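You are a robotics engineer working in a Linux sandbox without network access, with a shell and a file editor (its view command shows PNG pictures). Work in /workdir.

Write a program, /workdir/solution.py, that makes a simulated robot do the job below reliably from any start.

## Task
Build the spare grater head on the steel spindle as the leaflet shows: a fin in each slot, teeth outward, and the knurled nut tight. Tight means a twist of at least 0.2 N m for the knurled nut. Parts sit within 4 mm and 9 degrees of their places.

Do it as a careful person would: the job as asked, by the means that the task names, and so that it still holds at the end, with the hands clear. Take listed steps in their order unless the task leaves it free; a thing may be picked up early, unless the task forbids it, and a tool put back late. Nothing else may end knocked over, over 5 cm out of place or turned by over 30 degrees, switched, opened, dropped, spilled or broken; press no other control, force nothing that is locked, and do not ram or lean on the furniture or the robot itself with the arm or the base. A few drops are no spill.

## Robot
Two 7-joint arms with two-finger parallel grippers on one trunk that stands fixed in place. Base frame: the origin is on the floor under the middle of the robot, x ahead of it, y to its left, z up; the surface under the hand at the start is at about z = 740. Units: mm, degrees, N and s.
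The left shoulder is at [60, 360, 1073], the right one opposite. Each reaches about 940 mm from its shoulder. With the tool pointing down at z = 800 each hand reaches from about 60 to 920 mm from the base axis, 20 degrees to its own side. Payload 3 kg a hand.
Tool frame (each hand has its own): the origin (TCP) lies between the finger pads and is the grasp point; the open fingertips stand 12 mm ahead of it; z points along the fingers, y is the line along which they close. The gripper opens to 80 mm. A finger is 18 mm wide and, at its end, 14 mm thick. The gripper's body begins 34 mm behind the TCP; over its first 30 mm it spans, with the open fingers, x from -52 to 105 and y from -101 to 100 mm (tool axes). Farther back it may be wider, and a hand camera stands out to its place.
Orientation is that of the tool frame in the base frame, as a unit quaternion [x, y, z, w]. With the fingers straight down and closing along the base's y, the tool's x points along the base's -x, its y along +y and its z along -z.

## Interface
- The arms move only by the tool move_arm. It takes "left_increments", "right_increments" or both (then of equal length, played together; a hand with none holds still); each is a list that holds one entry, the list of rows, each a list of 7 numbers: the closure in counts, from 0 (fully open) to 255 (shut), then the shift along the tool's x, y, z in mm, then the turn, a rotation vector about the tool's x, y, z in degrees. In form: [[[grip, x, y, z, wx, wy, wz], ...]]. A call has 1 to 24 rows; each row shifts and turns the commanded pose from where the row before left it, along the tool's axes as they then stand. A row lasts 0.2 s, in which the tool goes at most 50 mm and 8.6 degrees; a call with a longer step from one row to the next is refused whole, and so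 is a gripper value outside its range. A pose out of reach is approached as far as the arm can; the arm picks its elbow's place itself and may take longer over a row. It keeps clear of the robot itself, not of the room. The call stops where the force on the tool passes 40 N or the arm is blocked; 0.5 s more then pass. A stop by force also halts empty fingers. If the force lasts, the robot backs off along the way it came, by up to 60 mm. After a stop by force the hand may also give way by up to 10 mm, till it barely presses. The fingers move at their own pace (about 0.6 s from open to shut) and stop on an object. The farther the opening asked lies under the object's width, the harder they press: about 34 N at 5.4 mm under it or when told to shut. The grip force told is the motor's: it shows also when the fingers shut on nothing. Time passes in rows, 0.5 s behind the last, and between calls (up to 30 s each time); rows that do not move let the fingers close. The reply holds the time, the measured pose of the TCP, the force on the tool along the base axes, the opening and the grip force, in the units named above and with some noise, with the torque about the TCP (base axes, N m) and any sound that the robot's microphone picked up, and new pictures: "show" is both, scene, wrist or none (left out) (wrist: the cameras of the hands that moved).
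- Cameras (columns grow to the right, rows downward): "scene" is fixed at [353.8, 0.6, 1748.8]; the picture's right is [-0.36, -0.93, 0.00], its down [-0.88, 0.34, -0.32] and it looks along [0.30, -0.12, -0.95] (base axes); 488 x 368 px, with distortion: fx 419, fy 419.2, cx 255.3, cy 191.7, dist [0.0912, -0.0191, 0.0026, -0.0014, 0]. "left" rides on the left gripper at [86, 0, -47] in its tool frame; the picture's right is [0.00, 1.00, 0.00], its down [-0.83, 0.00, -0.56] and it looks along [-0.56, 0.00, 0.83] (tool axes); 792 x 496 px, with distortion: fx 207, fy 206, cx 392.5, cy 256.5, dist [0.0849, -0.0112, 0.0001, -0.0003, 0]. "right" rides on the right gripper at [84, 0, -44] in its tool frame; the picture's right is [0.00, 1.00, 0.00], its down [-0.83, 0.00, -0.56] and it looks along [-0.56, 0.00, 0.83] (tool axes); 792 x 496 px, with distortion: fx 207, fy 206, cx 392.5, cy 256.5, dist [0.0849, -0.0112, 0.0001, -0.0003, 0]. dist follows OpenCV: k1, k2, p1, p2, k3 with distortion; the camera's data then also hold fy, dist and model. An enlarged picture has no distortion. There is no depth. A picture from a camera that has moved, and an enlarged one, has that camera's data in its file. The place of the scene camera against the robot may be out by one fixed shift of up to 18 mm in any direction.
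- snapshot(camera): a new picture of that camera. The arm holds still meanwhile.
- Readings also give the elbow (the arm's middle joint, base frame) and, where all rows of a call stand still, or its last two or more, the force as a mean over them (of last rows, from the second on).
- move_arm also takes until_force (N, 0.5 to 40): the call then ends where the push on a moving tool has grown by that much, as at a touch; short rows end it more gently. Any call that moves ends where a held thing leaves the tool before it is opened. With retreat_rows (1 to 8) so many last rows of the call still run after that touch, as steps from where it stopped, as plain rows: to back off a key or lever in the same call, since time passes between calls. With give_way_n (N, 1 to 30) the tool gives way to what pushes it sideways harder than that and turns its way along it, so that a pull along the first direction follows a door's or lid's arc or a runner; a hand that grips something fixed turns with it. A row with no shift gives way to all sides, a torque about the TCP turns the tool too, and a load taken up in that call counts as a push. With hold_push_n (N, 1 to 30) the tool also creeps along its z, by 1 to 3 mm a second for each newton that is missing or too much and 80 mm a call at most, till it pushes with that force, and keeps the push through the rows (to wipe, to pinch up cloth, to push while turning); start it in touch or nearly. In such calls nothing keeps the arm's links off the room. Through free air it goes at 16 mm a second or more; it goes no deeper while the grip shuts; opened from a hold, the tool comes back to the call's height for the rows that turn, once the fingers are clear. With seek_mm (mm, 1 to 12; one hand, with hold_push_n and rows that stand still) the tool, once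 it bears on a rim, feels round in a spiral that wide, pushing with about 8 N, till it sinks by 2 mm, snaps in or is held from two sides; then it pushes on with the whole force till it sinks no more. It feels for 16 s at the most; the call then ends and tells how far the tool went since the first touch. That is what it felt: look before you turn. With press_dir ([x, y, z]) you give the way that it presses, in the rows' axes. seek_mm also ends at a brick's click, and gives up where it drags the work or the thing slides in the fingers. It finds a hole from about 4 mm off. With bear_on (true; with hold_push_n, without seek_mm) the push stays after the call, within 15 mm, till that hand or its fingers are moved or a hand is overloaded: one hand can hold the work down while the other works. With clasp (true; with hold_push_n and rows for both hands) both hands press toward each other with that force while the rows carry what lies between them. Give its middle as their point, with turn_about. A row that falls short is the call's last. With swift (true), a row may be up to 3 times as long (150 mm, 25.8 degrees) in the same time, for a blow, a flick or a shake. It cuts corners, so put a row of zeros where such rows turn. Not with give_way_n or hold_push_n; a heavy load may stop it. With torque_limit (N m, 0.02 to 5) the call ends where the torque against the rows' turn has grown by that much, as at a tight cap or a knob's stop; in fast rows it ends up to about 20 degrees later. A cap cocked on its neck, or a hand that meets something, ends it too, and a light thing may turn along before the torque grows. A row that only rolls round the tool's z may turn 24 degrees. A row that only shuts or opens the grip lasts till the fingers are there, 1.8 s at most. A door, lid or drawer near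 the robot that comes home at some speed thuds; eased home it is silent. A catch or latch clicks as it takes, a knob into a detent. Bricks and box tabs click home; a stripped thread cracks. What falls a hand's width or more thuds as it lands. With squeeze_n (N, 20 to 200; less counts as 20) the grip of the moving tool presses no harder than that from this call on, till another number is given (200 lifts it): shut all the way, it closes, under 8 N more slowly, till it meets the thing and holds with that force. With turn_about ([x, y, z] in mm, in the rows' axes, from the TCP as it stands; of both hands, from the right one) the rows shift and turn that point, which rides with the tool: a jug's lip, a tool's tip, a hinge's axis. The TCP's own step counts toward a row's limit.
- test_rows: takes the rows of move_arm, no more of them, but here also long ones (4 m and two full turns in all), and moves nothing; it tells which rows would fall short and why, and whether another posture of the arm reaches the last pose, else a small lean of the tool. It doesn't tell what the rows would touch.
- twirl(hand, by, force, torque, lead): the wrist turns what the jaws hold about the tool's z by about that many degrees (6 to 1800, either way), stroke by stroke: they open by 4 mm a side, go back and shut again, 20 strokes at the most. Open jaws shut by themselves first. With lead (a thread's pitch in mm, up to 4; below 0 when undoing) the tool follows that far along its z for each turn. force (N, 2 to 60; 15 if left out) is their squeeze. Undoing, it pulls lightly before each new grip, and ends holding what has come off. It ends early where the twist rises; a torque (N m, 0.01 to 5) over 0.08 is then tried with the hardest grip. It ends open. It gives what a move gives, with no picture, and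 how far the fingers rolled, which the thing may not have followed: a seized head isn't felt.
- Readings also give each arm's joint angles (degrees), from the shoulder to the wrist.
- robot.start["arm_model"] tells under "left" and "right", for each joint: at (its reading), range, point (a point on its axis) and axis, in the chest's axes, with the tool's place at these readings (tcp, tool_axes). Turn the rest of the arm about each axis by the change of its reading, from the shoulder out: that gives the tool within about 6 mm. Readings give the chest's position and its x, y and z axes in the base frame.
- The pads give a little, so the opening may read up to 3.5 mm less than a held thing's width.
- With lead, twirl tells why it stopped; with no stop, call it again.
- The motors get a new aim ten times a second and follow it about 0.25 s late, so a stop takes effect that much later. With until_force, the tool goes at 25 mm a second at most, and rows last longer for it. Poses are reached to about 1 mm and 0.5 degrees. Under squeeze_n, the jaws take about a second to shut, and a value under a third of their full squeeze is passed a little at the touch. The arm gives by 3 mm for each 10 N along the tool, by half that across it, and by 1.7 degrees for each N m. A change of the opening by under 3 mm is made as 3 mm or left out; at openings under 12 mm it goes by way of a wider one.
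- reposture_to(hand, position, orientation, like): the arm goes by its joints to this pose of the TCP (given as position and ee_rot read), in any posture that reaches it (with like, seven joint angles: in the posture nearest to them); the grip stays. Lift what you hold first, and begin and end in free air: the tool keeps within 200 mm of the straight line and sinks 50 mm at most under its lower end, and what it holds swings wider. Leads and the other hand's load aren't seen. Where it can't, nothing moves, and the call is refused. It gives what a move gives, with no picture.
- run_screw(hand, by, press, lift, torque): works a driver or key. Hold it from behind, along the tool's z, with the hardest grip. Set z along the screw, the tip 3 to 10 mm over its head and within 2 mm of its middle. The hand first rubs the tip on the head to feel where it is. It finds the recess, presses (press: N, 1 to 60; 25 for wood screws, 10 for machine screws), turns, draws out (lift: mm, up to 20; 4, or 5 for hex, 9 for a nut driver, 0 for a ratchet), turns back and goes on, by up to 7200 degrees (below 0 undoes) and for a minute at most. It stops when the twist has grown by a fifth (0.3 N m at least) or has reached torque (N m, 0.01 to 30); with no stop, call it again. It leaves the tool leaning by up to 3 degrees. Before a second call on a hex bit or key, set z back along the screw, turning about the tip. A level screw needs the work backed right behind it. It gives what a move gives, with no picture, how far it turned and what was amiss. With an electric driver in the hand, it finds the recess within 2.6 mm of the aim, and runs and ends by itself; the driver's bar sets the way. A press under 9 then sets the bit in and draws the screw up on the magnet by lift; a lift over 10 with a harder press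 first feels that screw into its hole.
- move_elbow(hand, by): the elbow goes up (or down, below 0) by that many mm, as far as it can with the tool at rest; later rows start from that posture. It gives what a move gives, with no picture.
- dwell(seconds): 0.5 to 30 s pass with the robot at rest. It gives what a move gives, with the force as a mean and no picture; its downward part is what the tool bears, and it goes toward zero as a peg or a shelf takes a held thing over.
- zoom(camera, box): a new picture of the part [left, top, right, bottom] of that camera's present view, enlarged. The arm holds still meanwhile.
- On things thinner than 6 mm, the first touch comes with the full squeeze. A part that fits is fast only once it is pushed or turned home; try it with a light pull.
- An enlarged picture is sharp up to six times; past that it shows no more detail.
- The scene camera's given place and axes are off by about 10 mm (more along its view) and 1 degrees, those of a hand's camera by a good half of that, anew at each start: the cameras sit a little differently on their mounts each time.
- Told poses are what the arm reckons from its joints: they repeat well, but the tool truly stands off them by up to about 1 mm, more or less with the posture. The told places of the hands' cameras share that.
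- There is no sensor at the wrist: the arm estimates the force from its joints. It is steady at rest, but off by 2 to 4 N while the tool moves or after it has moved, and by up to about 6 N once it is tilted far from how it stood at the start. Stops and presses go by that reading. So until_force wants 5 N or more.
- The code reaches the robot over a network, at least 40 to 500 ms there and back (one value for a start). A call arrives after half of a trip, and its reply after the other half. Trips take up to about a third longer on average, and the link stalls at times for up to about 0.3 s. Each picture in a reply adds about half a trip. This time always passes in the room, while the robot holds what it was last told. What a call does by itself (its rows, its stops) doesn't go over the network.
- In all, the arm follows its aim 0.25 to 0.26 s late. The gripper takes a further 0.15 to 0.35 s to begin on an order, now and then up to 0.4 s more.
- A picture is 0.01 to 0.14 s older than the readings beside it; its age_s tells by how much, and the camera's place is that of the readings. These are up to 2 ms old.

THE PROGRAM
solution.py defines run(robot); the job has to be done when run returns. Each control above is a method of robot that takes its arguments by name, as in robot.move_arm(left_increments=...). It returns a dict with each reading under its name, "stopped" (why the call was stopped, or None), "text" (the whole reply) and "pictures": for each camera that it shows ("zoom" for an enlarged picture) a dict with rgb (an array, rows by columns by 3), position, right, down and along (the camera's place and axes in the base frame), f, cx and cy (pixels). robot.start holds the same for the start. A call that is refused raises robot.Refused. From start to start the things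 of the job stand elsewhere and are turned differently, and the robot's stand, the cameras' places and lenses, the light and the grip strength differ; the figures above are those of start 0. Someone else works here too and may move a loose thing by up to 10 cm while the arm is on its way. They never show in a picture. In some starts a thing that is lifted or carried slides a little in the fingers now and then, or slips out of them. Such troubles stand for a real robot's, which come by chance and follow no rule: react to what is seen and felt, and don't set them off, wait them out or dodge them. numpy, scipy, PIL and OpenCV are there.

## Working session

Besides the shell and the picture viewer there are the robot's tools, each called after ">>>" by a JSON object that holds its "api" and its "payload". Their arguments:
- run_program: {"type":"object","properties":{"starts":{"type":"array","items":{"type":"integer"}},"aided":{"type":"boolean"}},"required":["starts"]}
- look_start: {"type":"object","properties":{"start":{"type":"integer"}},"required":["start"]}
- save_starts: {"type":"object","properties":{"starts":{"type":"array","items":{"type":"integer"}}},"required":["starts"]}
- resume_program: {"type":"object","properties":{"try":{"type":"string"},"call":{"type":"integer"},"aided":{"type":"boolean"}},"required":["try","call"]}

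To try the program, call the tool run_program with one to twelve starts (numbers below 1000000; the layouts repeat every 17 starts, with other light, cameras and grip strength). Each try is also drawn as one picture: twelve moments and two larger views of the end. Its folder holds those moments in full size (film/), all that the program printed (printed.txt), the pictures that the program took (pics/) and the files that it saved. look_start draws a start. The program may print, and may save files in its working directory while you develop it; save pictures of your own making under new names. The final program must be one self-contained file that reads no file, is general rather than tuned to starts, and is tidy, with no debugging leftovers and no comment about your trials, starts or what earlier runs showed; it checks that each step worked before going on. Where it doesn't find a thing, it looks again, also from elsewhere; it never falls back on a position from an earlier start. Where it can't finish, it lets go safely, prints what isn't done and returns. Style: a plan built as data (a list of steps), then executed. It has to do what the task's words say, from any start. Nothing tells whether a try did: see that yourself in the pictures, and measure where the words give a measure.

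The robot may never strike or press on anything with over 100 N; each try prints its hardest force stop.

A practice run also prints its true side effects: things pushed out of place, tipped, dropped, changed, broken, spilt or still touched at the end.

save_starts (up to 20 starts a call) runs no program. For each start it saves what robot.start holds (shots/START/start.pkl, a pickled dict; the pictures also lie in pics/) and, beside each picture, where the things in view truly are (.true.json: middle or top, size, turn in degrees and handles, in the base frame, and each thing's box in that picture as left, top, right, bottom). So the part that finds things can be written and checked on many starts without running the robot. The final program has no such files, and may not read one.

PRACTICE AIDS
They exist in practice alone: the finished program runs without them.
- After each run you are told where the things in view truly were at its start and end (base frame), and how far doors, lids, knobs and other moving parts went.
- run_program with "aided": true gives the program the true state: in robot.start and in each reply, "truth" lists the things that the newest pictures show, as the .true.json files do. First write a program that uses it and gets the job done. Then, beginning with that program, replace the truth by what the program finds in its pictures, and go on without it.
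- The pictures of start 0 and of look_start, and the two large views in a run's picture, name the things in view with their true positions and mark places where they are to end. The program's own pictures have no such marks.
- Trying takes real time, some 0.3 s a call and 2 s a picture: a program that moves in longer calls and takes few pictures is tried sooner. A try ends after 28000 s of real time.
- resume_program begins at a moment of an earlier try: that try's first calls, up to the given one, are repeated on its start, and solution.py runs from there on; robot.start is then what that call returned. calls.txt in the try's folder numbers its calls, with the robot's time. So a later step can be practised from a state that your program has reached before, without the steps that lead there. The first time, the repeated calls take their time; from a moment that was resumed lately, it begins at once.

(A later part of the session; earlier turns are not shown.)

View /workdir/tmp/sc1.png

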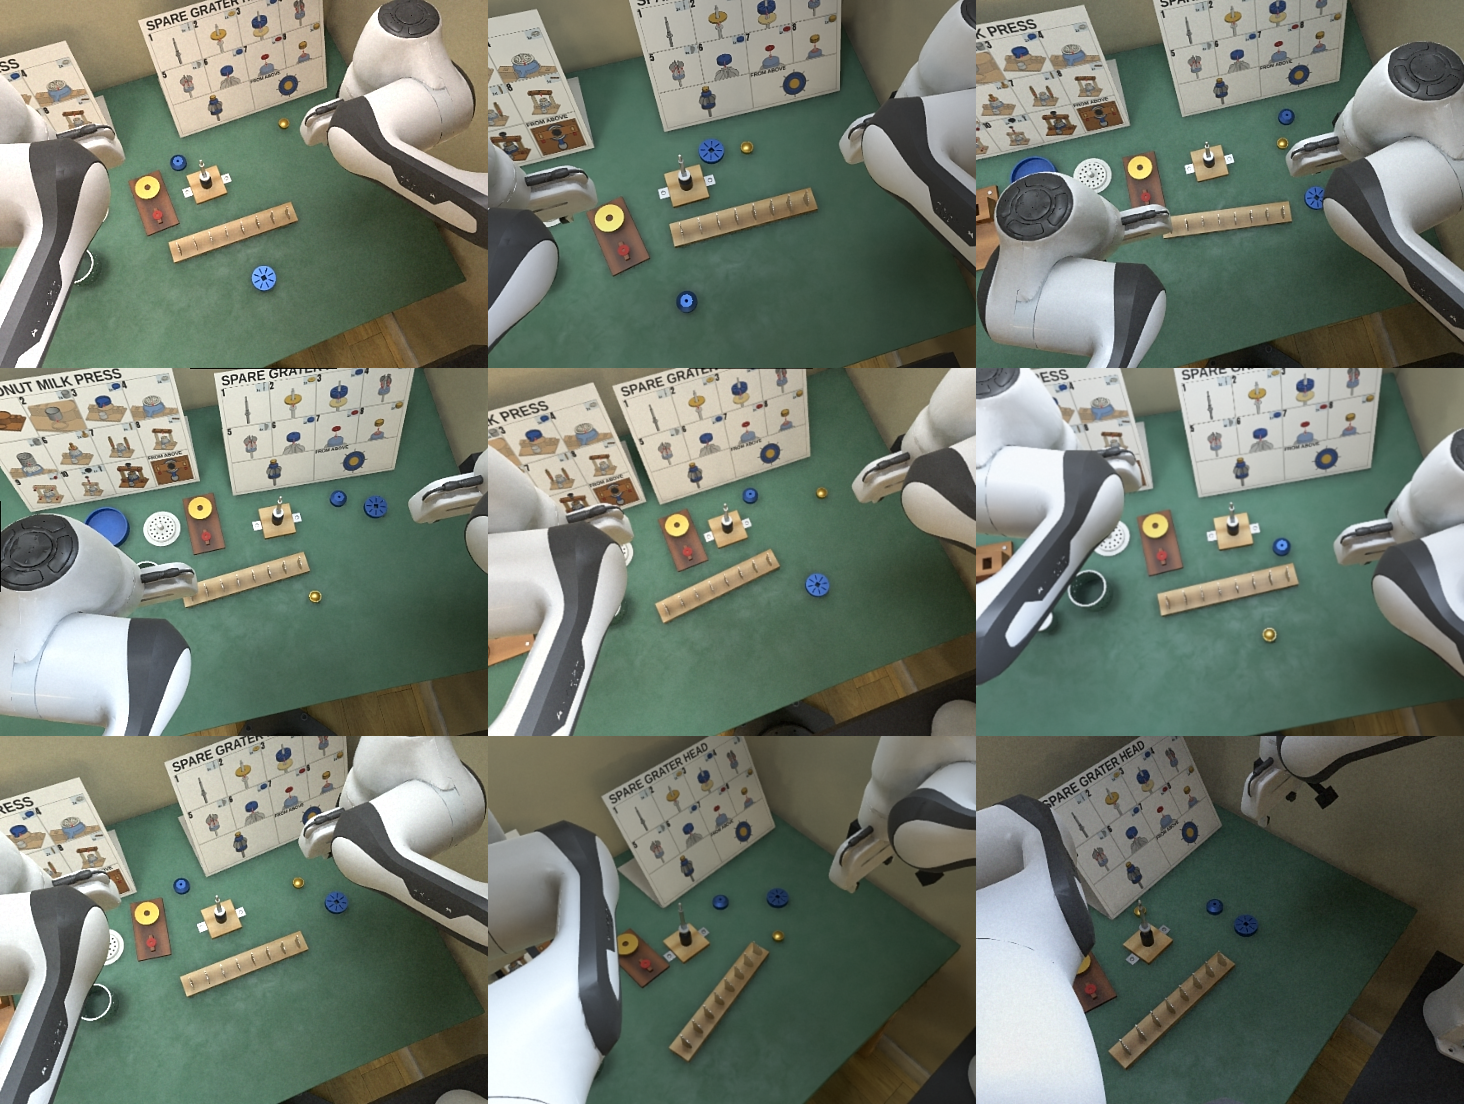

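View /workdir/tmp/sc2.png

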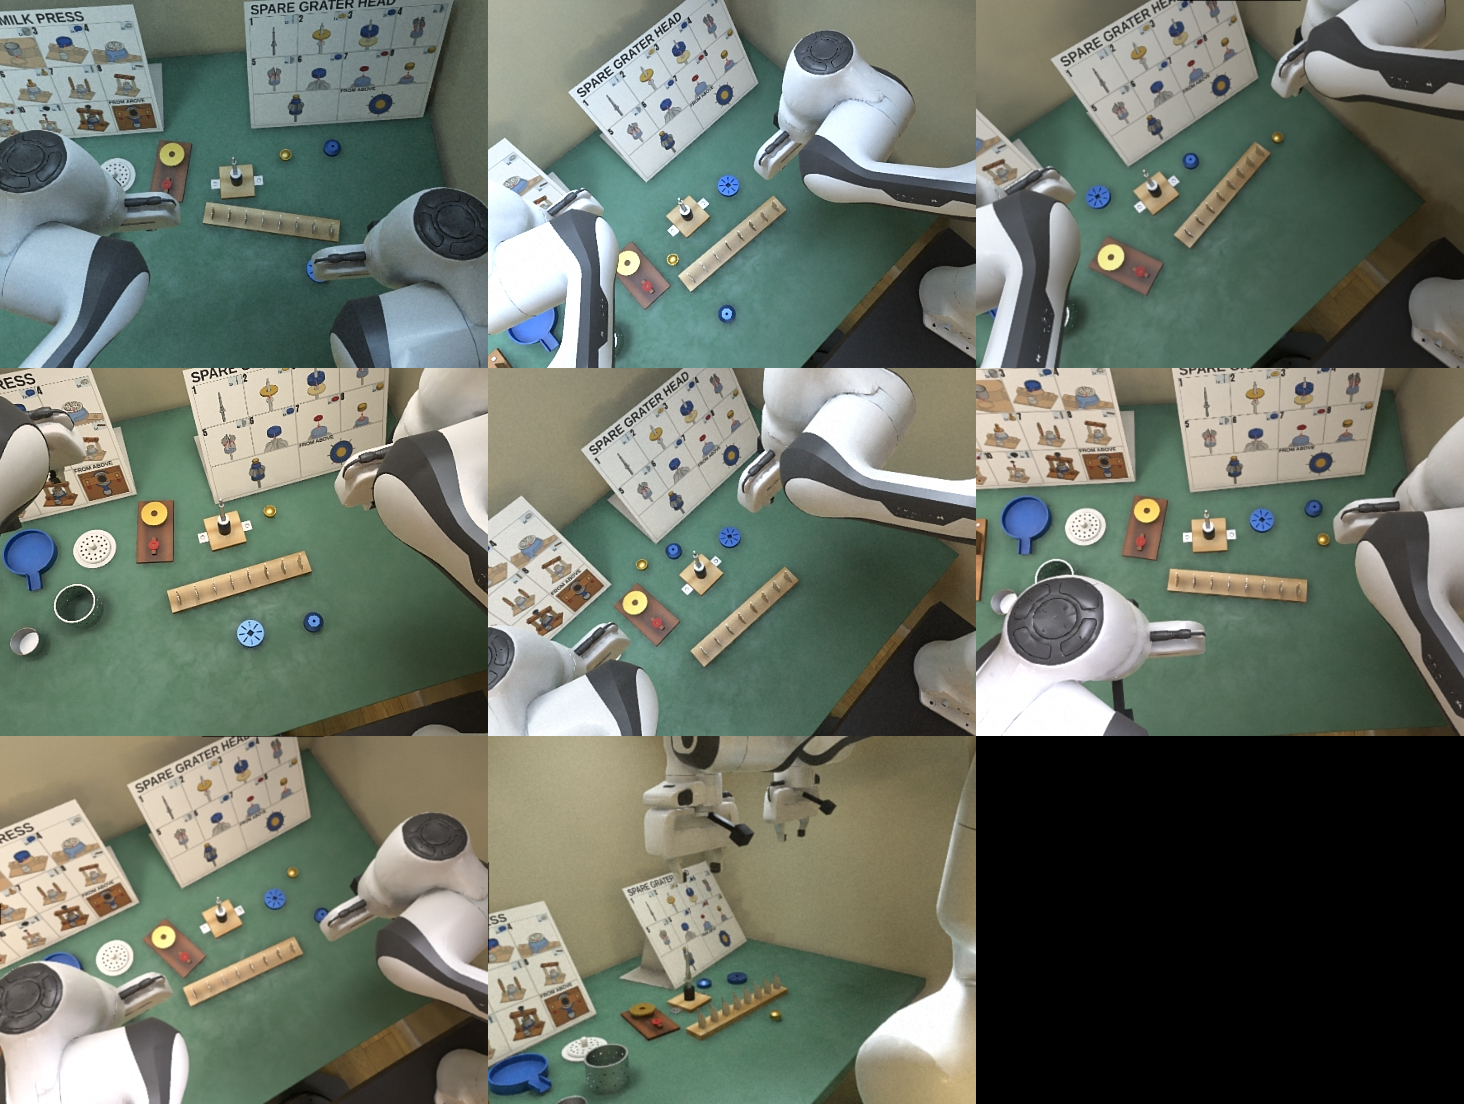

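```bash
cd /workdir; mkdir -p dev; cat > dev/base.py <<'EOF'
import numpy as np, cv2, pickle, json
from scipy.spatial.transform import Rotation as Rot

def down(yaw=0.0, pitch=0.0):
    """Tool pointing down; yaw about base z; pitch about tool y."""
    R0 = np.diag([-1.0, 1.0, -1.0])
    return Rot.from_euler('z', yaw, degrees=True).as_matrix() @ R0 @ Rot.from_euler('y', pitch, degrees=True).as_matrix()

class Arm:
    def __init__(s, robot, side):
        s.r = robot; s.side = side; s.grip = 0
        s.last = robot.start
        s.p = np.array(robot.start[side + '_position'], float)
        s.R = Rot.from_quat(robot.start[side + '_ee_rot']).as_matrix()
    def meas(s):
        return np.array(s.last[s.side + '_position'], float), Rot.from_quat(s.last[s.side + '_ee_rot']).as_matrix()
    def rows(s, p, R, step=40, astep=8, grip=None):
        if grip is not None: s.grip = grip
        rv = Rot.from_matrix(s.R.T @ R).as_rotvec(degrees=True)
        n = int(max(1, np.ceil(np.linalg.norm(p - s.p) / step), np.ceil(np.linalg.norm(rv) / astep)))
        d = (p - s.p) / n; dR = Rot.from_rotvec(rv / n, degrees=True).as_matrix()
        out = []; Rc = s.R
        for i in range(n):
            out.append([s.grip] + list(map(float, Rc.T @ d)) + list(map(float, rv / n)))
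            Rc = Rc @ dR
        s.p = np.array(p, float); s.R = R
        return out
    def go(s, p, R=None, step=40, astep=8, grip=None, **kw):
        R = s.R if R is None else R
        s.p, s.R = s.meas()
        rows = s.rows(np.array(p, float), R, step, astep, grip)
        for i in range(0, len(rows), 24):
            s.last = s.r.move_arm(**{s.side + '_increments': [rows[i:i + 24]]}, **kw)
            if s.last['stopped']:
                print('stopped', s.last['stopped']); break
        return s.last

def project(pic, P):
    P = np.atleast_2d(P) - pic['position']
    x = P @ pic['right'] / (P @ pic['along']); y = P @ pic['down'] / (P @ pic['along'])
    d = pic.get('dist')
    if d is not None:
        r2 = x * x + y * y; k = 1 + d[0] * r2 + d[1] * r2 ** 2 + d[4] * r2 ** 3
        x, y = x * k + 2 * d[2] * x * y + d[3] * (r2 + 2 * x * x), y * k + d[2] * (r2 + 2 * y * y) + 2 * d[3] * x * y
    return np.stack([pic['cx'] + pic['f'] * x, pic['cy'] + pic.get('fy', pic['f']) * y], -1)

def truth(robot):
    T = {}
    for t in robot.start['truth']:
        T.setdefault(t['name'], []).append(t)
    return T
EOF
cat dev/base.py > solution.py; cat >> solution.py <<'EOF'

def run(robot):
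    print(type(robot.start['truth']), robot.start['truth'])
    A = Arm(robot, 'right')
    r = robot.zoom(camera='scene', box=[130, 0, 340, 140])
    print(r['text'], {k: (v if k != 'rgb' else v.shape) for k, v in r['pictures']['zoom'].items()})
    r = A.go([760, -240, 960], down(0, -30), show='wrist')
    print(r['text'])
    r = A.go([760, -240, 960], down(0, 0), show='wrist')
    print(r['text'])
    r = A.go([760, -240, 960], down(0, 25), show='wrist')
    print(r['text'])
    r = robot.zoom(camera='right', box=[200, 100, 600, 350])
    print(r['text'], {k: (v if k != 'rgb' else v.shape) for k, v in r['pictures']['zoom'].items()})
    r = robot.zoom(camera='right', box=[300, 100, 400, 200])
    print(r['text'], {k: (v if k != 'rgb' else v.shape) for k, v in r['pictures']['zoom'].items()})
EOF
```

```text
(no output)
```

>>> {"api": "run_program", "payload": {"starts": [0], "aided": true}}

```text
start 0: the program ran to its end; ended at 7 s after 6 calls; force stops 0; side effects: none; picture: runs/002_start0/film.png
truly, at the start (base frame, mm): brass back plate middle [775.0, 92.0, 760.0], turned 1.0 degrees; slotted hub middle [469.0, -91.0, 747.0], turned -175.0 degrees; toothed fin middle [596.0, 67.0, 772.0], turned 178.0 degrees; toothed fin middle [595.0, 29.0, 772.0], turned 178.0 degrees; toothed fin middle [593.0, -9.0, 772.0], turned 178.0 degrees; toothed fin middle [591.0, -47.0, 772.0], turned 178.0 degrees; toothed fin middle [590.0, -85.0, 772.0], turned 178.0 degrees; toothed fin middle [588.0, -123.0, 772.0], turned 178.0 degrees; toothed fin middle [587.0, -161.0, 772.0], turned 178.0 degrees; toothed fin middle [585.0, -199.0, 772.0], turned 178.0 degrees; nose cap middle [817.0, 2.0, 749.0], turned -125.0 degrees; fibre washer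 middle [700.0, 91.0, 759.0], turned 1.0 degrees; knurled nut middle [821.0, -291.0, 750.0], turned -31.0 degrees; steel spindle middle [735.0, -45.0, 825.0], turned -90.0 degrees; fin holder middle [597.0, -66.0, 747.0], turned -92.0 degrees; perforated sleeve middle [645.0, 285.0, 769.0], turned 0.0 degrees
truly, at the end (base frame, mm): brass back plate middle [775.0, 92.0, 760.0], turned 1.0 degrees; slotted hub middle [469.0, -91.0, 747.0], turned -175.0 degrees; toothed fin middle [596.0, 67.0, 772.0], turned 178.0 degrees; toothed fin middle [595.0, 29.0, 772.0], turned 178.0 degrees; toothed fin middle [593.0, -9.0, 772.0], turned 178.0 degrees; toothed fin middle [591.0, -47.0, 772.0], turned 178.0 degrees; toothed fin middle [590.0, -85.0, 772.0], turned 178.0 degrees; toothed fin middle [588.0, -123.0, 772.0], turned 178.0 degrees; toothed fin middle [587.0, -161.0, 772.0], turned 178.0 degrees; toothed fin middle [585.0, -199.0, 772.0], turned 178.0 degrees; nose cap middle [817.0, 2.0, 749.0], turned -125.0 degrees; fibre washer middle [700.0, 91.0, 759.0], turned 1.0 degrees; knurled nut middle [821.0, -291.0, 750.0], turned -31.0 degrees; steel spindle middle [735.0, -45.0, 825.0], turned -90.0 degrees; head leaflet middle [979.0, -235.0, 873.0], turned -90.0 degrees; fin holder middle [597.0, -66.0, 747.0], turned -92.0 degrees
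ipper_force: 0.0
right_joint angles: [13.8, 25.5, -4.9, 111.3, -12.8, 14.3, 21.8]
right_elbow: [266.0, -315.9, 1322.9]
right joints allow a turn about the tool's z of: [150.0, -260.0]
chest position: [0.2, -0.3, 1073.0]
chest axes: [[1.0, 0.0001, -0.0002], [-0.0001, 1.0, 0.0], [0.0002, 0.0, 1.0]]
clock: 3.8
left_position: [659.7, 165.7, 1143.9]
left_ee_rot: [-0.001, 1.0, 0.0, 0.001]
left_wrist_force: [0.7, -2.5, -0.5]
left_wrist_torque: [0.21, 0.23, 0.01]
left_opening: 79.9
left_gripper_force: 0.0
left_joint angles: [14.0, 12.7, 4.5, 91.3, -1.1, 76.0, 18.7]
left_elbow: [203.0, 317.9, 1362.9]
right_position: [759.9, -239.1, 960.1]
right_ee_rot: [-0.001, 1.0, 0.001, 0.003]
right_wrist_force: [-1.0, -0.4, 0.2]
right_wrist_torque: [0.18, -0.03, -0.01]
right_opening: 79.9
right_gripper_force: 0.0
right_joint angles: [7.4, 34.6, 3.0, 85.4, -2.0, 59.8, 10.8]
right_elbow: [304.8, -324.0, 1287.0]
right joints allow a turn about the tool's z of: [120.0, -240.0]
chest position: [0.1, -0.2, 1073.0]
chest axes: [[1.0, 0.0001, -0.0001], [-0.0001, 1.0, -0.0001], [0.0001, 0.0001, 1.0]]
clock: 5.8
left_position: [659.6, 165.4, 1143.9]
left_ee_rot: [-0.001, 1.0, 0.0, 0.0]
left_wrist_force: [1.8, -0.9, 1.1]
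left_wrist_torque: [0.11, 0.3, -0.07]
left_opening: 79.9
left_gripper_force: 0.1
left_joint angles: [14.0, 12.7, 4.5, 91.3, -1.0, 76.0, 18.7]
left_elbow: [203.8, 318.1, 1363.0]
right_position: [760.1, -240.7, 959.5]
right_ee_rot: [0.001, 0.979, 0.001, -0.204]
right_wrist_force: [1.0, -0.1, 0.1]
right_wrist_torque: [-0.08, 0.05, -0.06]
right_opening: 79.9
right_gripper_force: 0.0
right_joint angles: [7.3, 65.7, 4.1, 28.3, 0.2, 109.2, 9.9]
right_elbow: [377.9, -312.9, 1127.9]
right joints allow a turn about the tool's z of: [110.0, -220.0]
chest position: [0.1, -0.3, 1073.0]
chest axes: [[1.0, 0.0, -0.0001], [0.0, 1.0, 0.0], [0.0001, 0.0, 1.0]]
2.05 times; it has an f, cx and cy of its own {'position': array([ 701.3, -240.5, 1033.6]), 'right': array([ 9.e-04,  1.e+00, -7.e-04]), 'down': array([ 9.828e-01, -7.000e-04,  1.849e-01]), 'along': array([ 1.849e-01, -9.000e-04, -9.828e-01]), 'f': 423.8, 'cx': 382.5, 'cy': 308.9, 'age_s': 0.034, 'rgb': (498, 792, 3)}
5.22 times; it has an f, cx and cy of its own {'position': array([ 701.3, -240.4, 1033.6]), 'right': array([ 9.e-04,  1.e+00, -7.e-04]), 'down': array([ 9.828e-01, -7.000e-04,  1.847e-01]), 'along': array([ 1.847e-01, -8.000e-04, -9.828e-01]), 'f': 1081.1, 'cx': 612.8, 'cy': 788.1, 'age_s': 0.033, 'rgb': (498, 792, 3)}
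```

```bash
cd /workdir; ls runs/002_start0 runs/002_start0/*/; head -c 1500 runs/002_start0/printed.txt; cat runs/002_start0/calls.txt
```

```text
runs/002_start0:
calls.txt
film
film.png
pics
printed.txt
solution.py

runs/002_start0/film/:
00_0s.png
01_0s.png
02_0s.png
03_6s.png
04_6s.png
05_6s.png
06_6s.png
07_6s.png
08_6s.png
09_7s.png
10_7s.png
11_7s.png

runs/002_start0/pics/:
000_left.json
000_left.png
000_right.json
000_right.png
000_scene.json
000_scene.png
001_zoom.json
001_zoom.png
002_right.json
002_right.png
003_right.json
003_right.png
004_right.json
004_right.png
006_zoom.json
006_zoom.png
007_zoom.json
007_zoom.png
<class 'list'> [{'name': 'brass back plate', 'centre': [775.0, 92.0, 760.0], 'size': [58.0, 58.0, 4.0], 'yaw': 1.0, 'tilt': 0, 'foot_top_z': [758.0, 762.0]}, {'name': 'slotted hub', 'centre': [469.0, -91.0, 747.0], 'size': [56.0, 56.0, 14.0], 'yaw': -175.0, 'tilt': 0, 'foot_top_z': [740.0, 754.0]}, {'name': 'toothed fin', 'centre': [596.0, 67.0, 772.0], 'size': [26.0, 2.0, 56.0], 'yaw': 178.0, 'tilt': 0, 'foot_top_z': [744.0, 800.0]}, {'name': 'toothed fin', 'centre': [595.0, 29.0, 772.0], 'size': [26.0, 2.0, 56.0], 'yaw': 178.0, 'tilt': 0, 'foot_top_z': [744.0, 800.0]}, {'name': 'toothed fin', 'centre': [593.0, -9.0, 772.0], 'size': [26.0, 2.0, 56.0], 'yaw': 178.0, 'tilt': 0, 'foot_top_z': [744.0, 800.0]}, {'name': 'toothed fin', 'centre': [591.0, -47.0, 772.0], 'size': [26.0, 2.0, 56.0], 'yaw': 178.0, 'tilt': 0, 'foot_top_z': [744.0, 800.0]}, {'name': 'toothed fin', 'centre': [590.0, -85.0, 772.0], 'size': [26.0, 2.0, 56.0], 'yaw': 178.0, 'tilt': 0, 'foot_top_z': [744.0, 800.0]}, {'name': 'toothed fin', 'centre': [588.0, -123.0, 772.0], 'size': [26.0, 2.0, 56.0], 'yaw': 178.0, 'tilt': 0, 'foot_top_z': [744.0, 800.0]}, {'name': 'toothed fin',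 'centre': [587.0, -161.0, 772.0], 'size': [26.0, 2.0, 56.0], 'yaw': 178.0, 'tilt': 0, 'foot_top_z': [744.0, 800.0]}, {'name': 'toothed fin', 'centre': [585.0, -199.0, 772.0], 'size': [26.0, 2.0, 56.0], 'yaw': 178.0, 'tilt': 0, 'foot_top_z': [744.0, 800.0]}, {'name': 'nose cap', 'centre': [817.0, 2.0, 749.0], 'size': [41.0, 41.0, 18.0], 1 0.2 s zoom
2 2.1 s move_arm
3 3.8 s move_arm
4 5.8 s move_arm
5 6.1 s zoom
6 6.4 s zoom
```

View /workdir/runs/002_start0/pics/001_zoom.png

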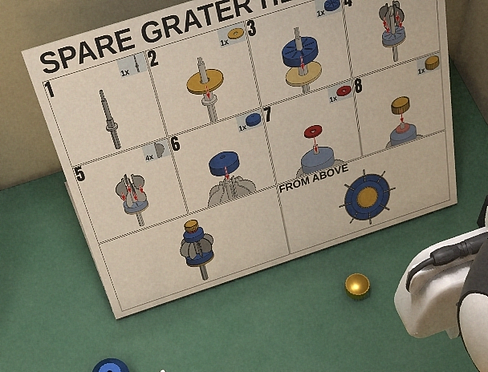

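View /workdir/runs/002_start0/pics/002_right.png

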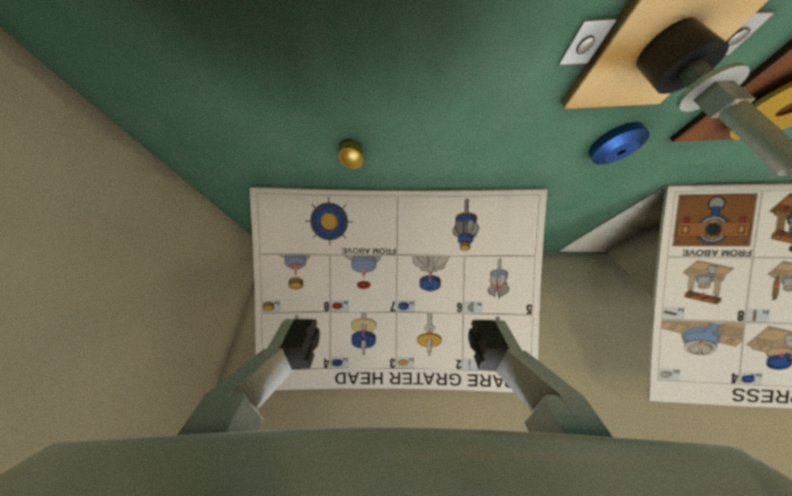

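View /workdir/runs/002_start0/film.png

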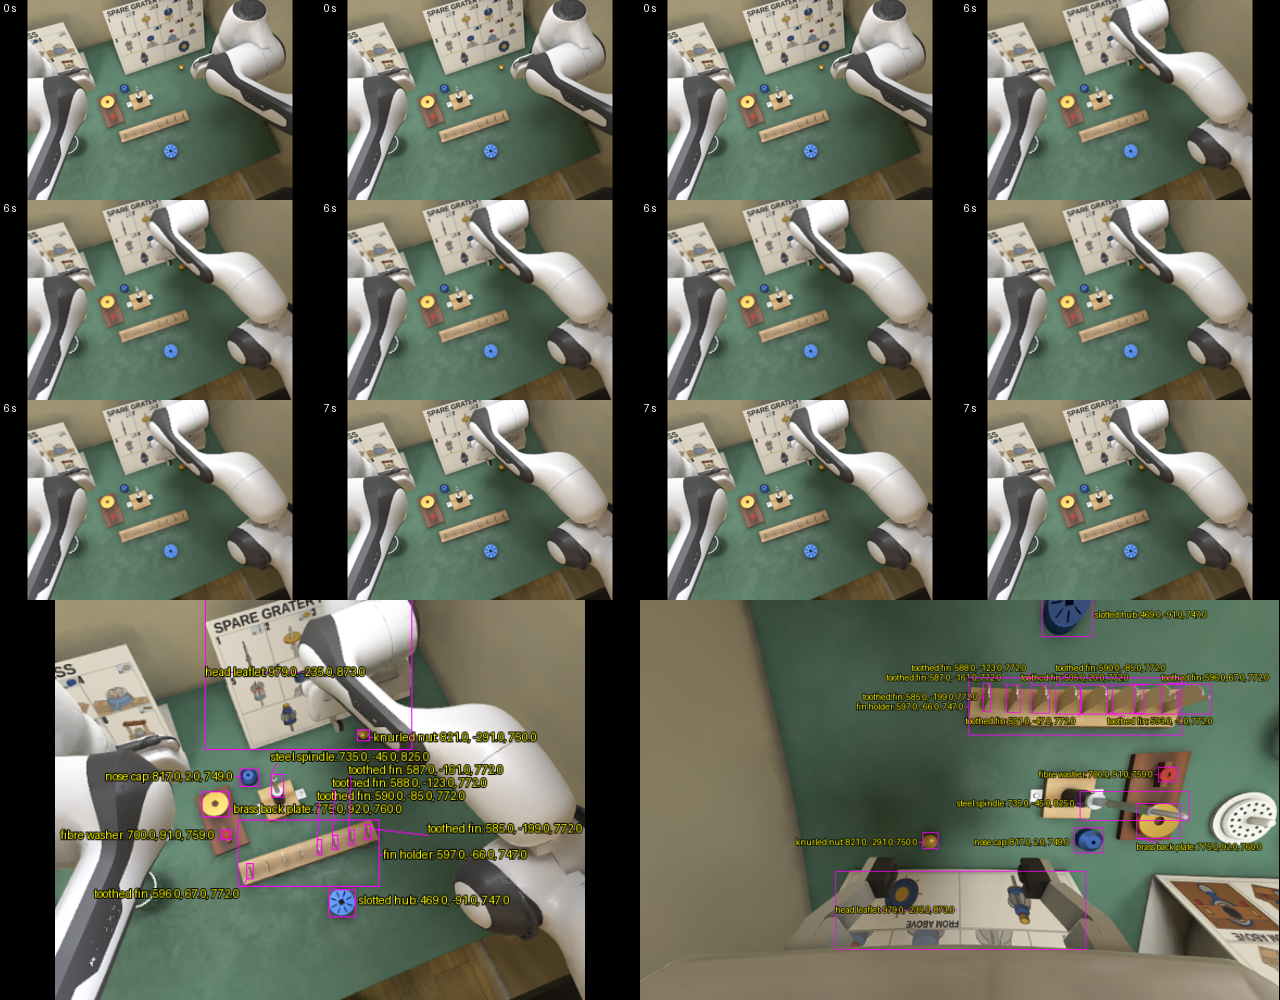

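```bash
cd /workdir; cat dev/base.py > solution.py; cat >> solution.py <<'EOF'

LOG = []
def shot(robot, A, name, P, half):
    """zoom on point P with half-size half mm"""
    p, R = A.meas()
    pic = dict(robot.start['pictures'][A.side])
    p0 = np.array(robot.start[A.side + '_position']); R0 = Rot.from_quat(robot.start[A.side + '_ee_rot']).as_matrix()
    M = R @ R0.T
    pic['position'] = p + M @ (pic['position'] - p0)
    for k in ('right', 'down', 'along'): pic[k] = M @ pic[k]
    u, v = project(pic, np.array(P, float))[0]
    dist = (np.array(P) - pic['position']) @ pic['along']
    h = max(41, half * 207 / dist); w = h * 1.6
    box = [max(0, u - w), max(0, v - h), min(791, u + w), min(495, v + h)]
    r = robot.zoom(camera=A.side, box=[int(b) for b in box])
    z = r['pictures']['zoom']
    cv2.imwrite(f'z_{name}.png', z['rgb'][::-1, ::-1, ::-1])
    LOG.append((name, z, p, R))
    print(name, np.round(p, 1), box, z['f'])

def view(A, P, dist, yaw, elev):
    """camera looks at P from dist, elev degrees above the horizon, travelling along yaw"""
    R = down(yaw, elev - 55.8 - 12)
    d = np.array([np.cos(np.radians(elev)) * np.cos(np.radians(yaw)), np.cos(np.radians(elev)) * np.sin(np.radians(yaw)), -np.sin(np.radians(elev))])
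    cam = np.array(P) - d * dist
    return cam - R @ np.array([84, 0, -44.]), R

def run(robot):
    T = truth(robot)
    A = Arm(robot, 'right')
    A.go([760, -240, 1000], down(0, -40), show='wrist')
    for i, b in enumerate([[400, 270, 540, 358], [260, 270, 400, 358], [400, 210, 540, 298], [260, 210, 400, 298], [400, 160, 540, 248], [260, 160, 400, 248]]):
        r = robot.zoom(camera='right', box=b)
        cv2.imwrite(f'leaf{i}.png', r['pictures']['zoom']['rgb'][::-1, ::-1, ::-1])
    A.go([700, -240, 1000], down(0, 0))
    def look(name, P, half, views, zsafe=960):
        for j, (dist, yaw, elev) in enumerate(views):
            p, R = view(A, P, dist, yaw, elev)
            A.go([A.p[0], A.p[1], max(A.p[2], zsafe)])
            A.go([p[0], p[1], max(p[2], zsafe)], R)
            A.go(p, R)
            shot(robot, A, f'{name}{j}', P, half)
    S = np.array(T['steel spindle'][0]['centre'])
    look('nut', T['knurled nut'][0]['centre'], 20, [(130, 0, 75), (140, 0, 45)])
    look('spindle', S + [0, 0, 10], 85, [(210, 45, 35), (210, 0, 35), (200, 0, 75)])
    look('cap', T['nose cap'][0]['centre'], 28, [(250, 60, 75)])
    look('hub', T['slotted hub'][0]['centre'], 35, [(130, 0, 88), (150, 0, 50)])
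    look('fin', [585, -199, 772], 40, [(150, 88, 45), (170, 0, 80), (170, 45, 45)])
    look('washer', T['fibre washer'][0]['centre'], 25, [(140, 0, 80), (150, 0, 50)])
    look('plate', T['brass back plate'][0]['centre'], 40, [(140, 0, 75), (150, 0, 50)])
    pickle.dump(LOG, open('log.pkl', 'wb'))
EOF
```

```text
(no output)
```

>>> {"api": "run_program", "payload": {"starts": [0], "aided": true}}

```text
start 0: the program ran to its end; ended at 77 s after 68 calls; force stops 0; side effects: none; picture: runs/003_start0/film.png
truly, at the start (base frame, mm): brass back plate middle [775.0, 92.0, 760.0], turned 1.0 degrees; slotted hub middle [469.0, -91.0, 747.0], turned -175.0 degrees; toothed fin middle [596.0, 67.0, 772.0], turned 178.0 degrees; toothed fin middle [595.0, 29.0, 772.0], turned 178.0 degrees; toothed fin middle [593.0, -9.0, 772.0], turned 178.0 degrees; toothed fin middle [591.0, -47.0, 772.0], turned 178.0 degrees; toothed fin middle [590.0, -85.0, 772.0], turned 178.0 degrees; toothed fin middle [588.0, -123.0, 772.0], turned 178.0 degrees; toothed fin middle [587.0, -161.0, 772.0], turned 178.0 degrees; toothed fin middle [585.0, -199.0, 772.0], turned 178.0 degrees; nose cap middle [817.0, 2.0, 749.0], turned -125.0 degrees; fibre washer middle [700.0, 91.0, 759.0], turned 1.0 degrees; knurled nut middle [821.0, -291.0, 750.0], turned -31.0 degrees; steel spindle middle [735.0, -45.0, 825.0], turned -90.0 degrees; fin holder middle [597.0, -66.0, 747.0], turned -92.0 degrees; perforated sleeve middle [645.0, 285.0, 769.0], turned 0.0 degrees
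truly, at the end (base frame, mm): brass back plate middle [775.0, 92.0, 760.0], turned 1.0 degrees; slotted hub middle [469.0, -91.0, 747.0], turned -175.0 degrees; toothed fin middle [596.0, 67.0, 772.0], turned 178.0 degrees; toothed fin middle [595.0, 29.0, 772.0], turned 178.0 degrees; toothed fin middle [593.0, -9.0, 772.0], turned 178.0 degrees; toothed fin middle [591.0, -47.0, 772.0], turned 178.0 degrees; toothed fin middle [590.0, -85.0, 772.0], turned 178.0 degrees; toothed fin middle [588.0, -123.0, 772.0], turned 178.0 degrees; toothed fin middle [587.0, -161.0, 772.0], turned 178.0 degrees; toothed fin middle [585.0, -199.0, 772.0], turned 178.0 degrees; nose cap middle [817.0, 2.0, 749.0], turned -125.0 degrees; fibre washer middle [700.0, 91.0, 759.0], turned 1.0 degrees; knurled nut middle [821.0, -291.0, 750.0], turned -31.0 degrees; steel spindle middle [735.0, -45.0, 825.0], turned -90.0 degrees; washer rest middle [740.0, 91.0, 749.0], turned -89.0 degrees; drain disc middle [775.0, 240.0, 755.0], turned 0.0 degrees
nut0 [ 835.8 -282.7  941.7] [np.float64(319.90982255469555), np.float64(165.70040439886142), np.float64(451.1098225546956), np.float64(247.70040439886142)] 1253.0
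nut1 [ 816.7 -291.   841.1] [np.float64(326.4206879297858), np.float64(169.97941830947258), np.float64(457.62068792978584), np.float64(251.97941830947258)] 1262.6
spindle0 [679.9 -99.1 963.6] [np.float64(253.7535504653587), np.float64(125.68185606056483), np.float64(528.7390109255535), np.float64(297.5477688481866)] 611.2
spindle1 [657.1 -45.8 963.5] [np.float64(256.3962244405492), np.float64(127.29084442550143), np.float64(530.021717175137), np.float64(298.30677738461884)] 614.3
spindle2 [761.3 -44.2 974.4] [np.float64(248.26792885311883), np.float64(121.98703886677643), np.float64(535.4265632210236), np.float64(301.4611853467169)] 584.6
cap0 [765.3 -40.9 971.2] [np.float64(351.41761301230565), np.float64(210.2727635963295), np.float64(482.6176130123057), np.float64(292.27276359632947)] 1257.5
hub0 [529.1 -91.7 806.7] [np.float64(302.58004679914995), np.float64(152.78489467857304), np.float64(485.0126312292293), np.float64(266.80525994737263)] 910.1
hub1 [465.7 -91.4 845.8] [np.float64(313.85459096402917), np.float64(162.38395834169015), np.float64(471.5885586610358), np.float64(260.9676881523193)] 1050.3
fin0 [ 584.7 -210.3  871. ] [np.float64(302.5625560533108), np.float64(153.80525251617354), np.float64(482.8862043601373), np.float64(266.5075327079401)] 924.8
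fin1 [ 628.2 -198.5  877.8] [np.float64(311.77986233408484), np.float64(162.1038715585509), np.float64(471.752365466339), np.float64(262.08668601620974)] 1037.1
fin2 [ 566.8 -217.4  884. ] [np.float64(313.1161754921526), np.float64(162.3760379791102), np.float64(472.32582196878536), np.float64(261.8820670270057)] 1043.7
washer0 [717.9  40.  930.3] [np.float64(369.08220828570074), np.float64(173.48984596507927), np.float64(500.2822082857008), np.float64(255.48984596507927)] 1269.4
washer1 [712.5  52.8 936.1] [np.float64(359.7378400614806), np.float64(158.58476422051805), np.float64(490.93784006148064), np.float64(240.58476422051805)] 1269.2
plate0 [725.9  58.1 938. ] [np.float64(348.0518219985235), np.float64(207.27401968290326), np.float64(479.25182199852355), np.float64(289.27401968290326)] 1257.5
plate1 [739.9  69.  942.8] [np.float64(342.3964346633334), np.float64(181.32853488210583), np.float64(473.59643466333347), np.float64(263.3285348821058)] 1263.3
```

```bash
cd /workdir; ls runs/003_start0; cat > dev/mont.py <<'EOF'
import sys, cv2, numpy as np
def mont(files, out, cols=2, w=792, rot=False):
    ims=[]
    for f in files:
        im=cv2.imread(f) if isinstance(f,str) else f
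        if rot: im=im[::-1,::-1].copy()
        h=int(w*496/792)
        s=min(w/im.shape[1],h/im.shape[0])
        im=cv2.resize(im,None,fx=s,fy=s,interpolation=cv2.INTER_AREA)
        c=np.zeros((h,w,3),np.uint8); c[:im.shape[0],:im.shape[1]]=im[:h,:w]
        if isinstance(f,str): cv2.putText(c,'/'.join(f.split('/')[-3:]).replace('pics/','').replace('runs/',''),(4,14),0,0.45,(0,255,255),1)
        ims.append(c)
    while len(ims)%cols: ims.append(ims[0]*0)
    cv2.imwrite(out,np.vstack([np.hstack(ims[i:i+cols]) for i in range(0,len(ims),cols)]))
if __name__=='__main__':
    mont(sys.argv[4:],sys.argv[1],int(sys.argv[2]),int(sys.argv[3]))
EOF
python3 dev/mont.py tmp/a.png 2 792 runs/003_start0/leaf{4,5,2,3,0,1}.png;  python3 dev/mont.py tmp/b.png 2 792 runs/003_start0/z_{spindle0,spindle1,spindle2,nut0,nut1,cap0}.png; python3 dev/mont.py tmp/c.png 2 792 runs/003_start0/z_{hub0,hub1,fin0,fin1,fin2,washer0}.png
```

```text
calls.txt
film
film.png
leaf0.png
leaf1.png
leaf2.png
leaf3.png
leaf4.png
leaf5.png
log.pkl
pics
printed.txt
solution.py
z_cap0.png
z_fin0.png
z_fin1.png
z_fin2.png
z_hub0.png
z_hub1.png
z_nut0.png
z_nut1.png
z_plate0.png
z_plate1.png
z_spindle0.png
z_spindle1.png
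z_spindle2.png
z_washer0.png
z_washer1.png
```

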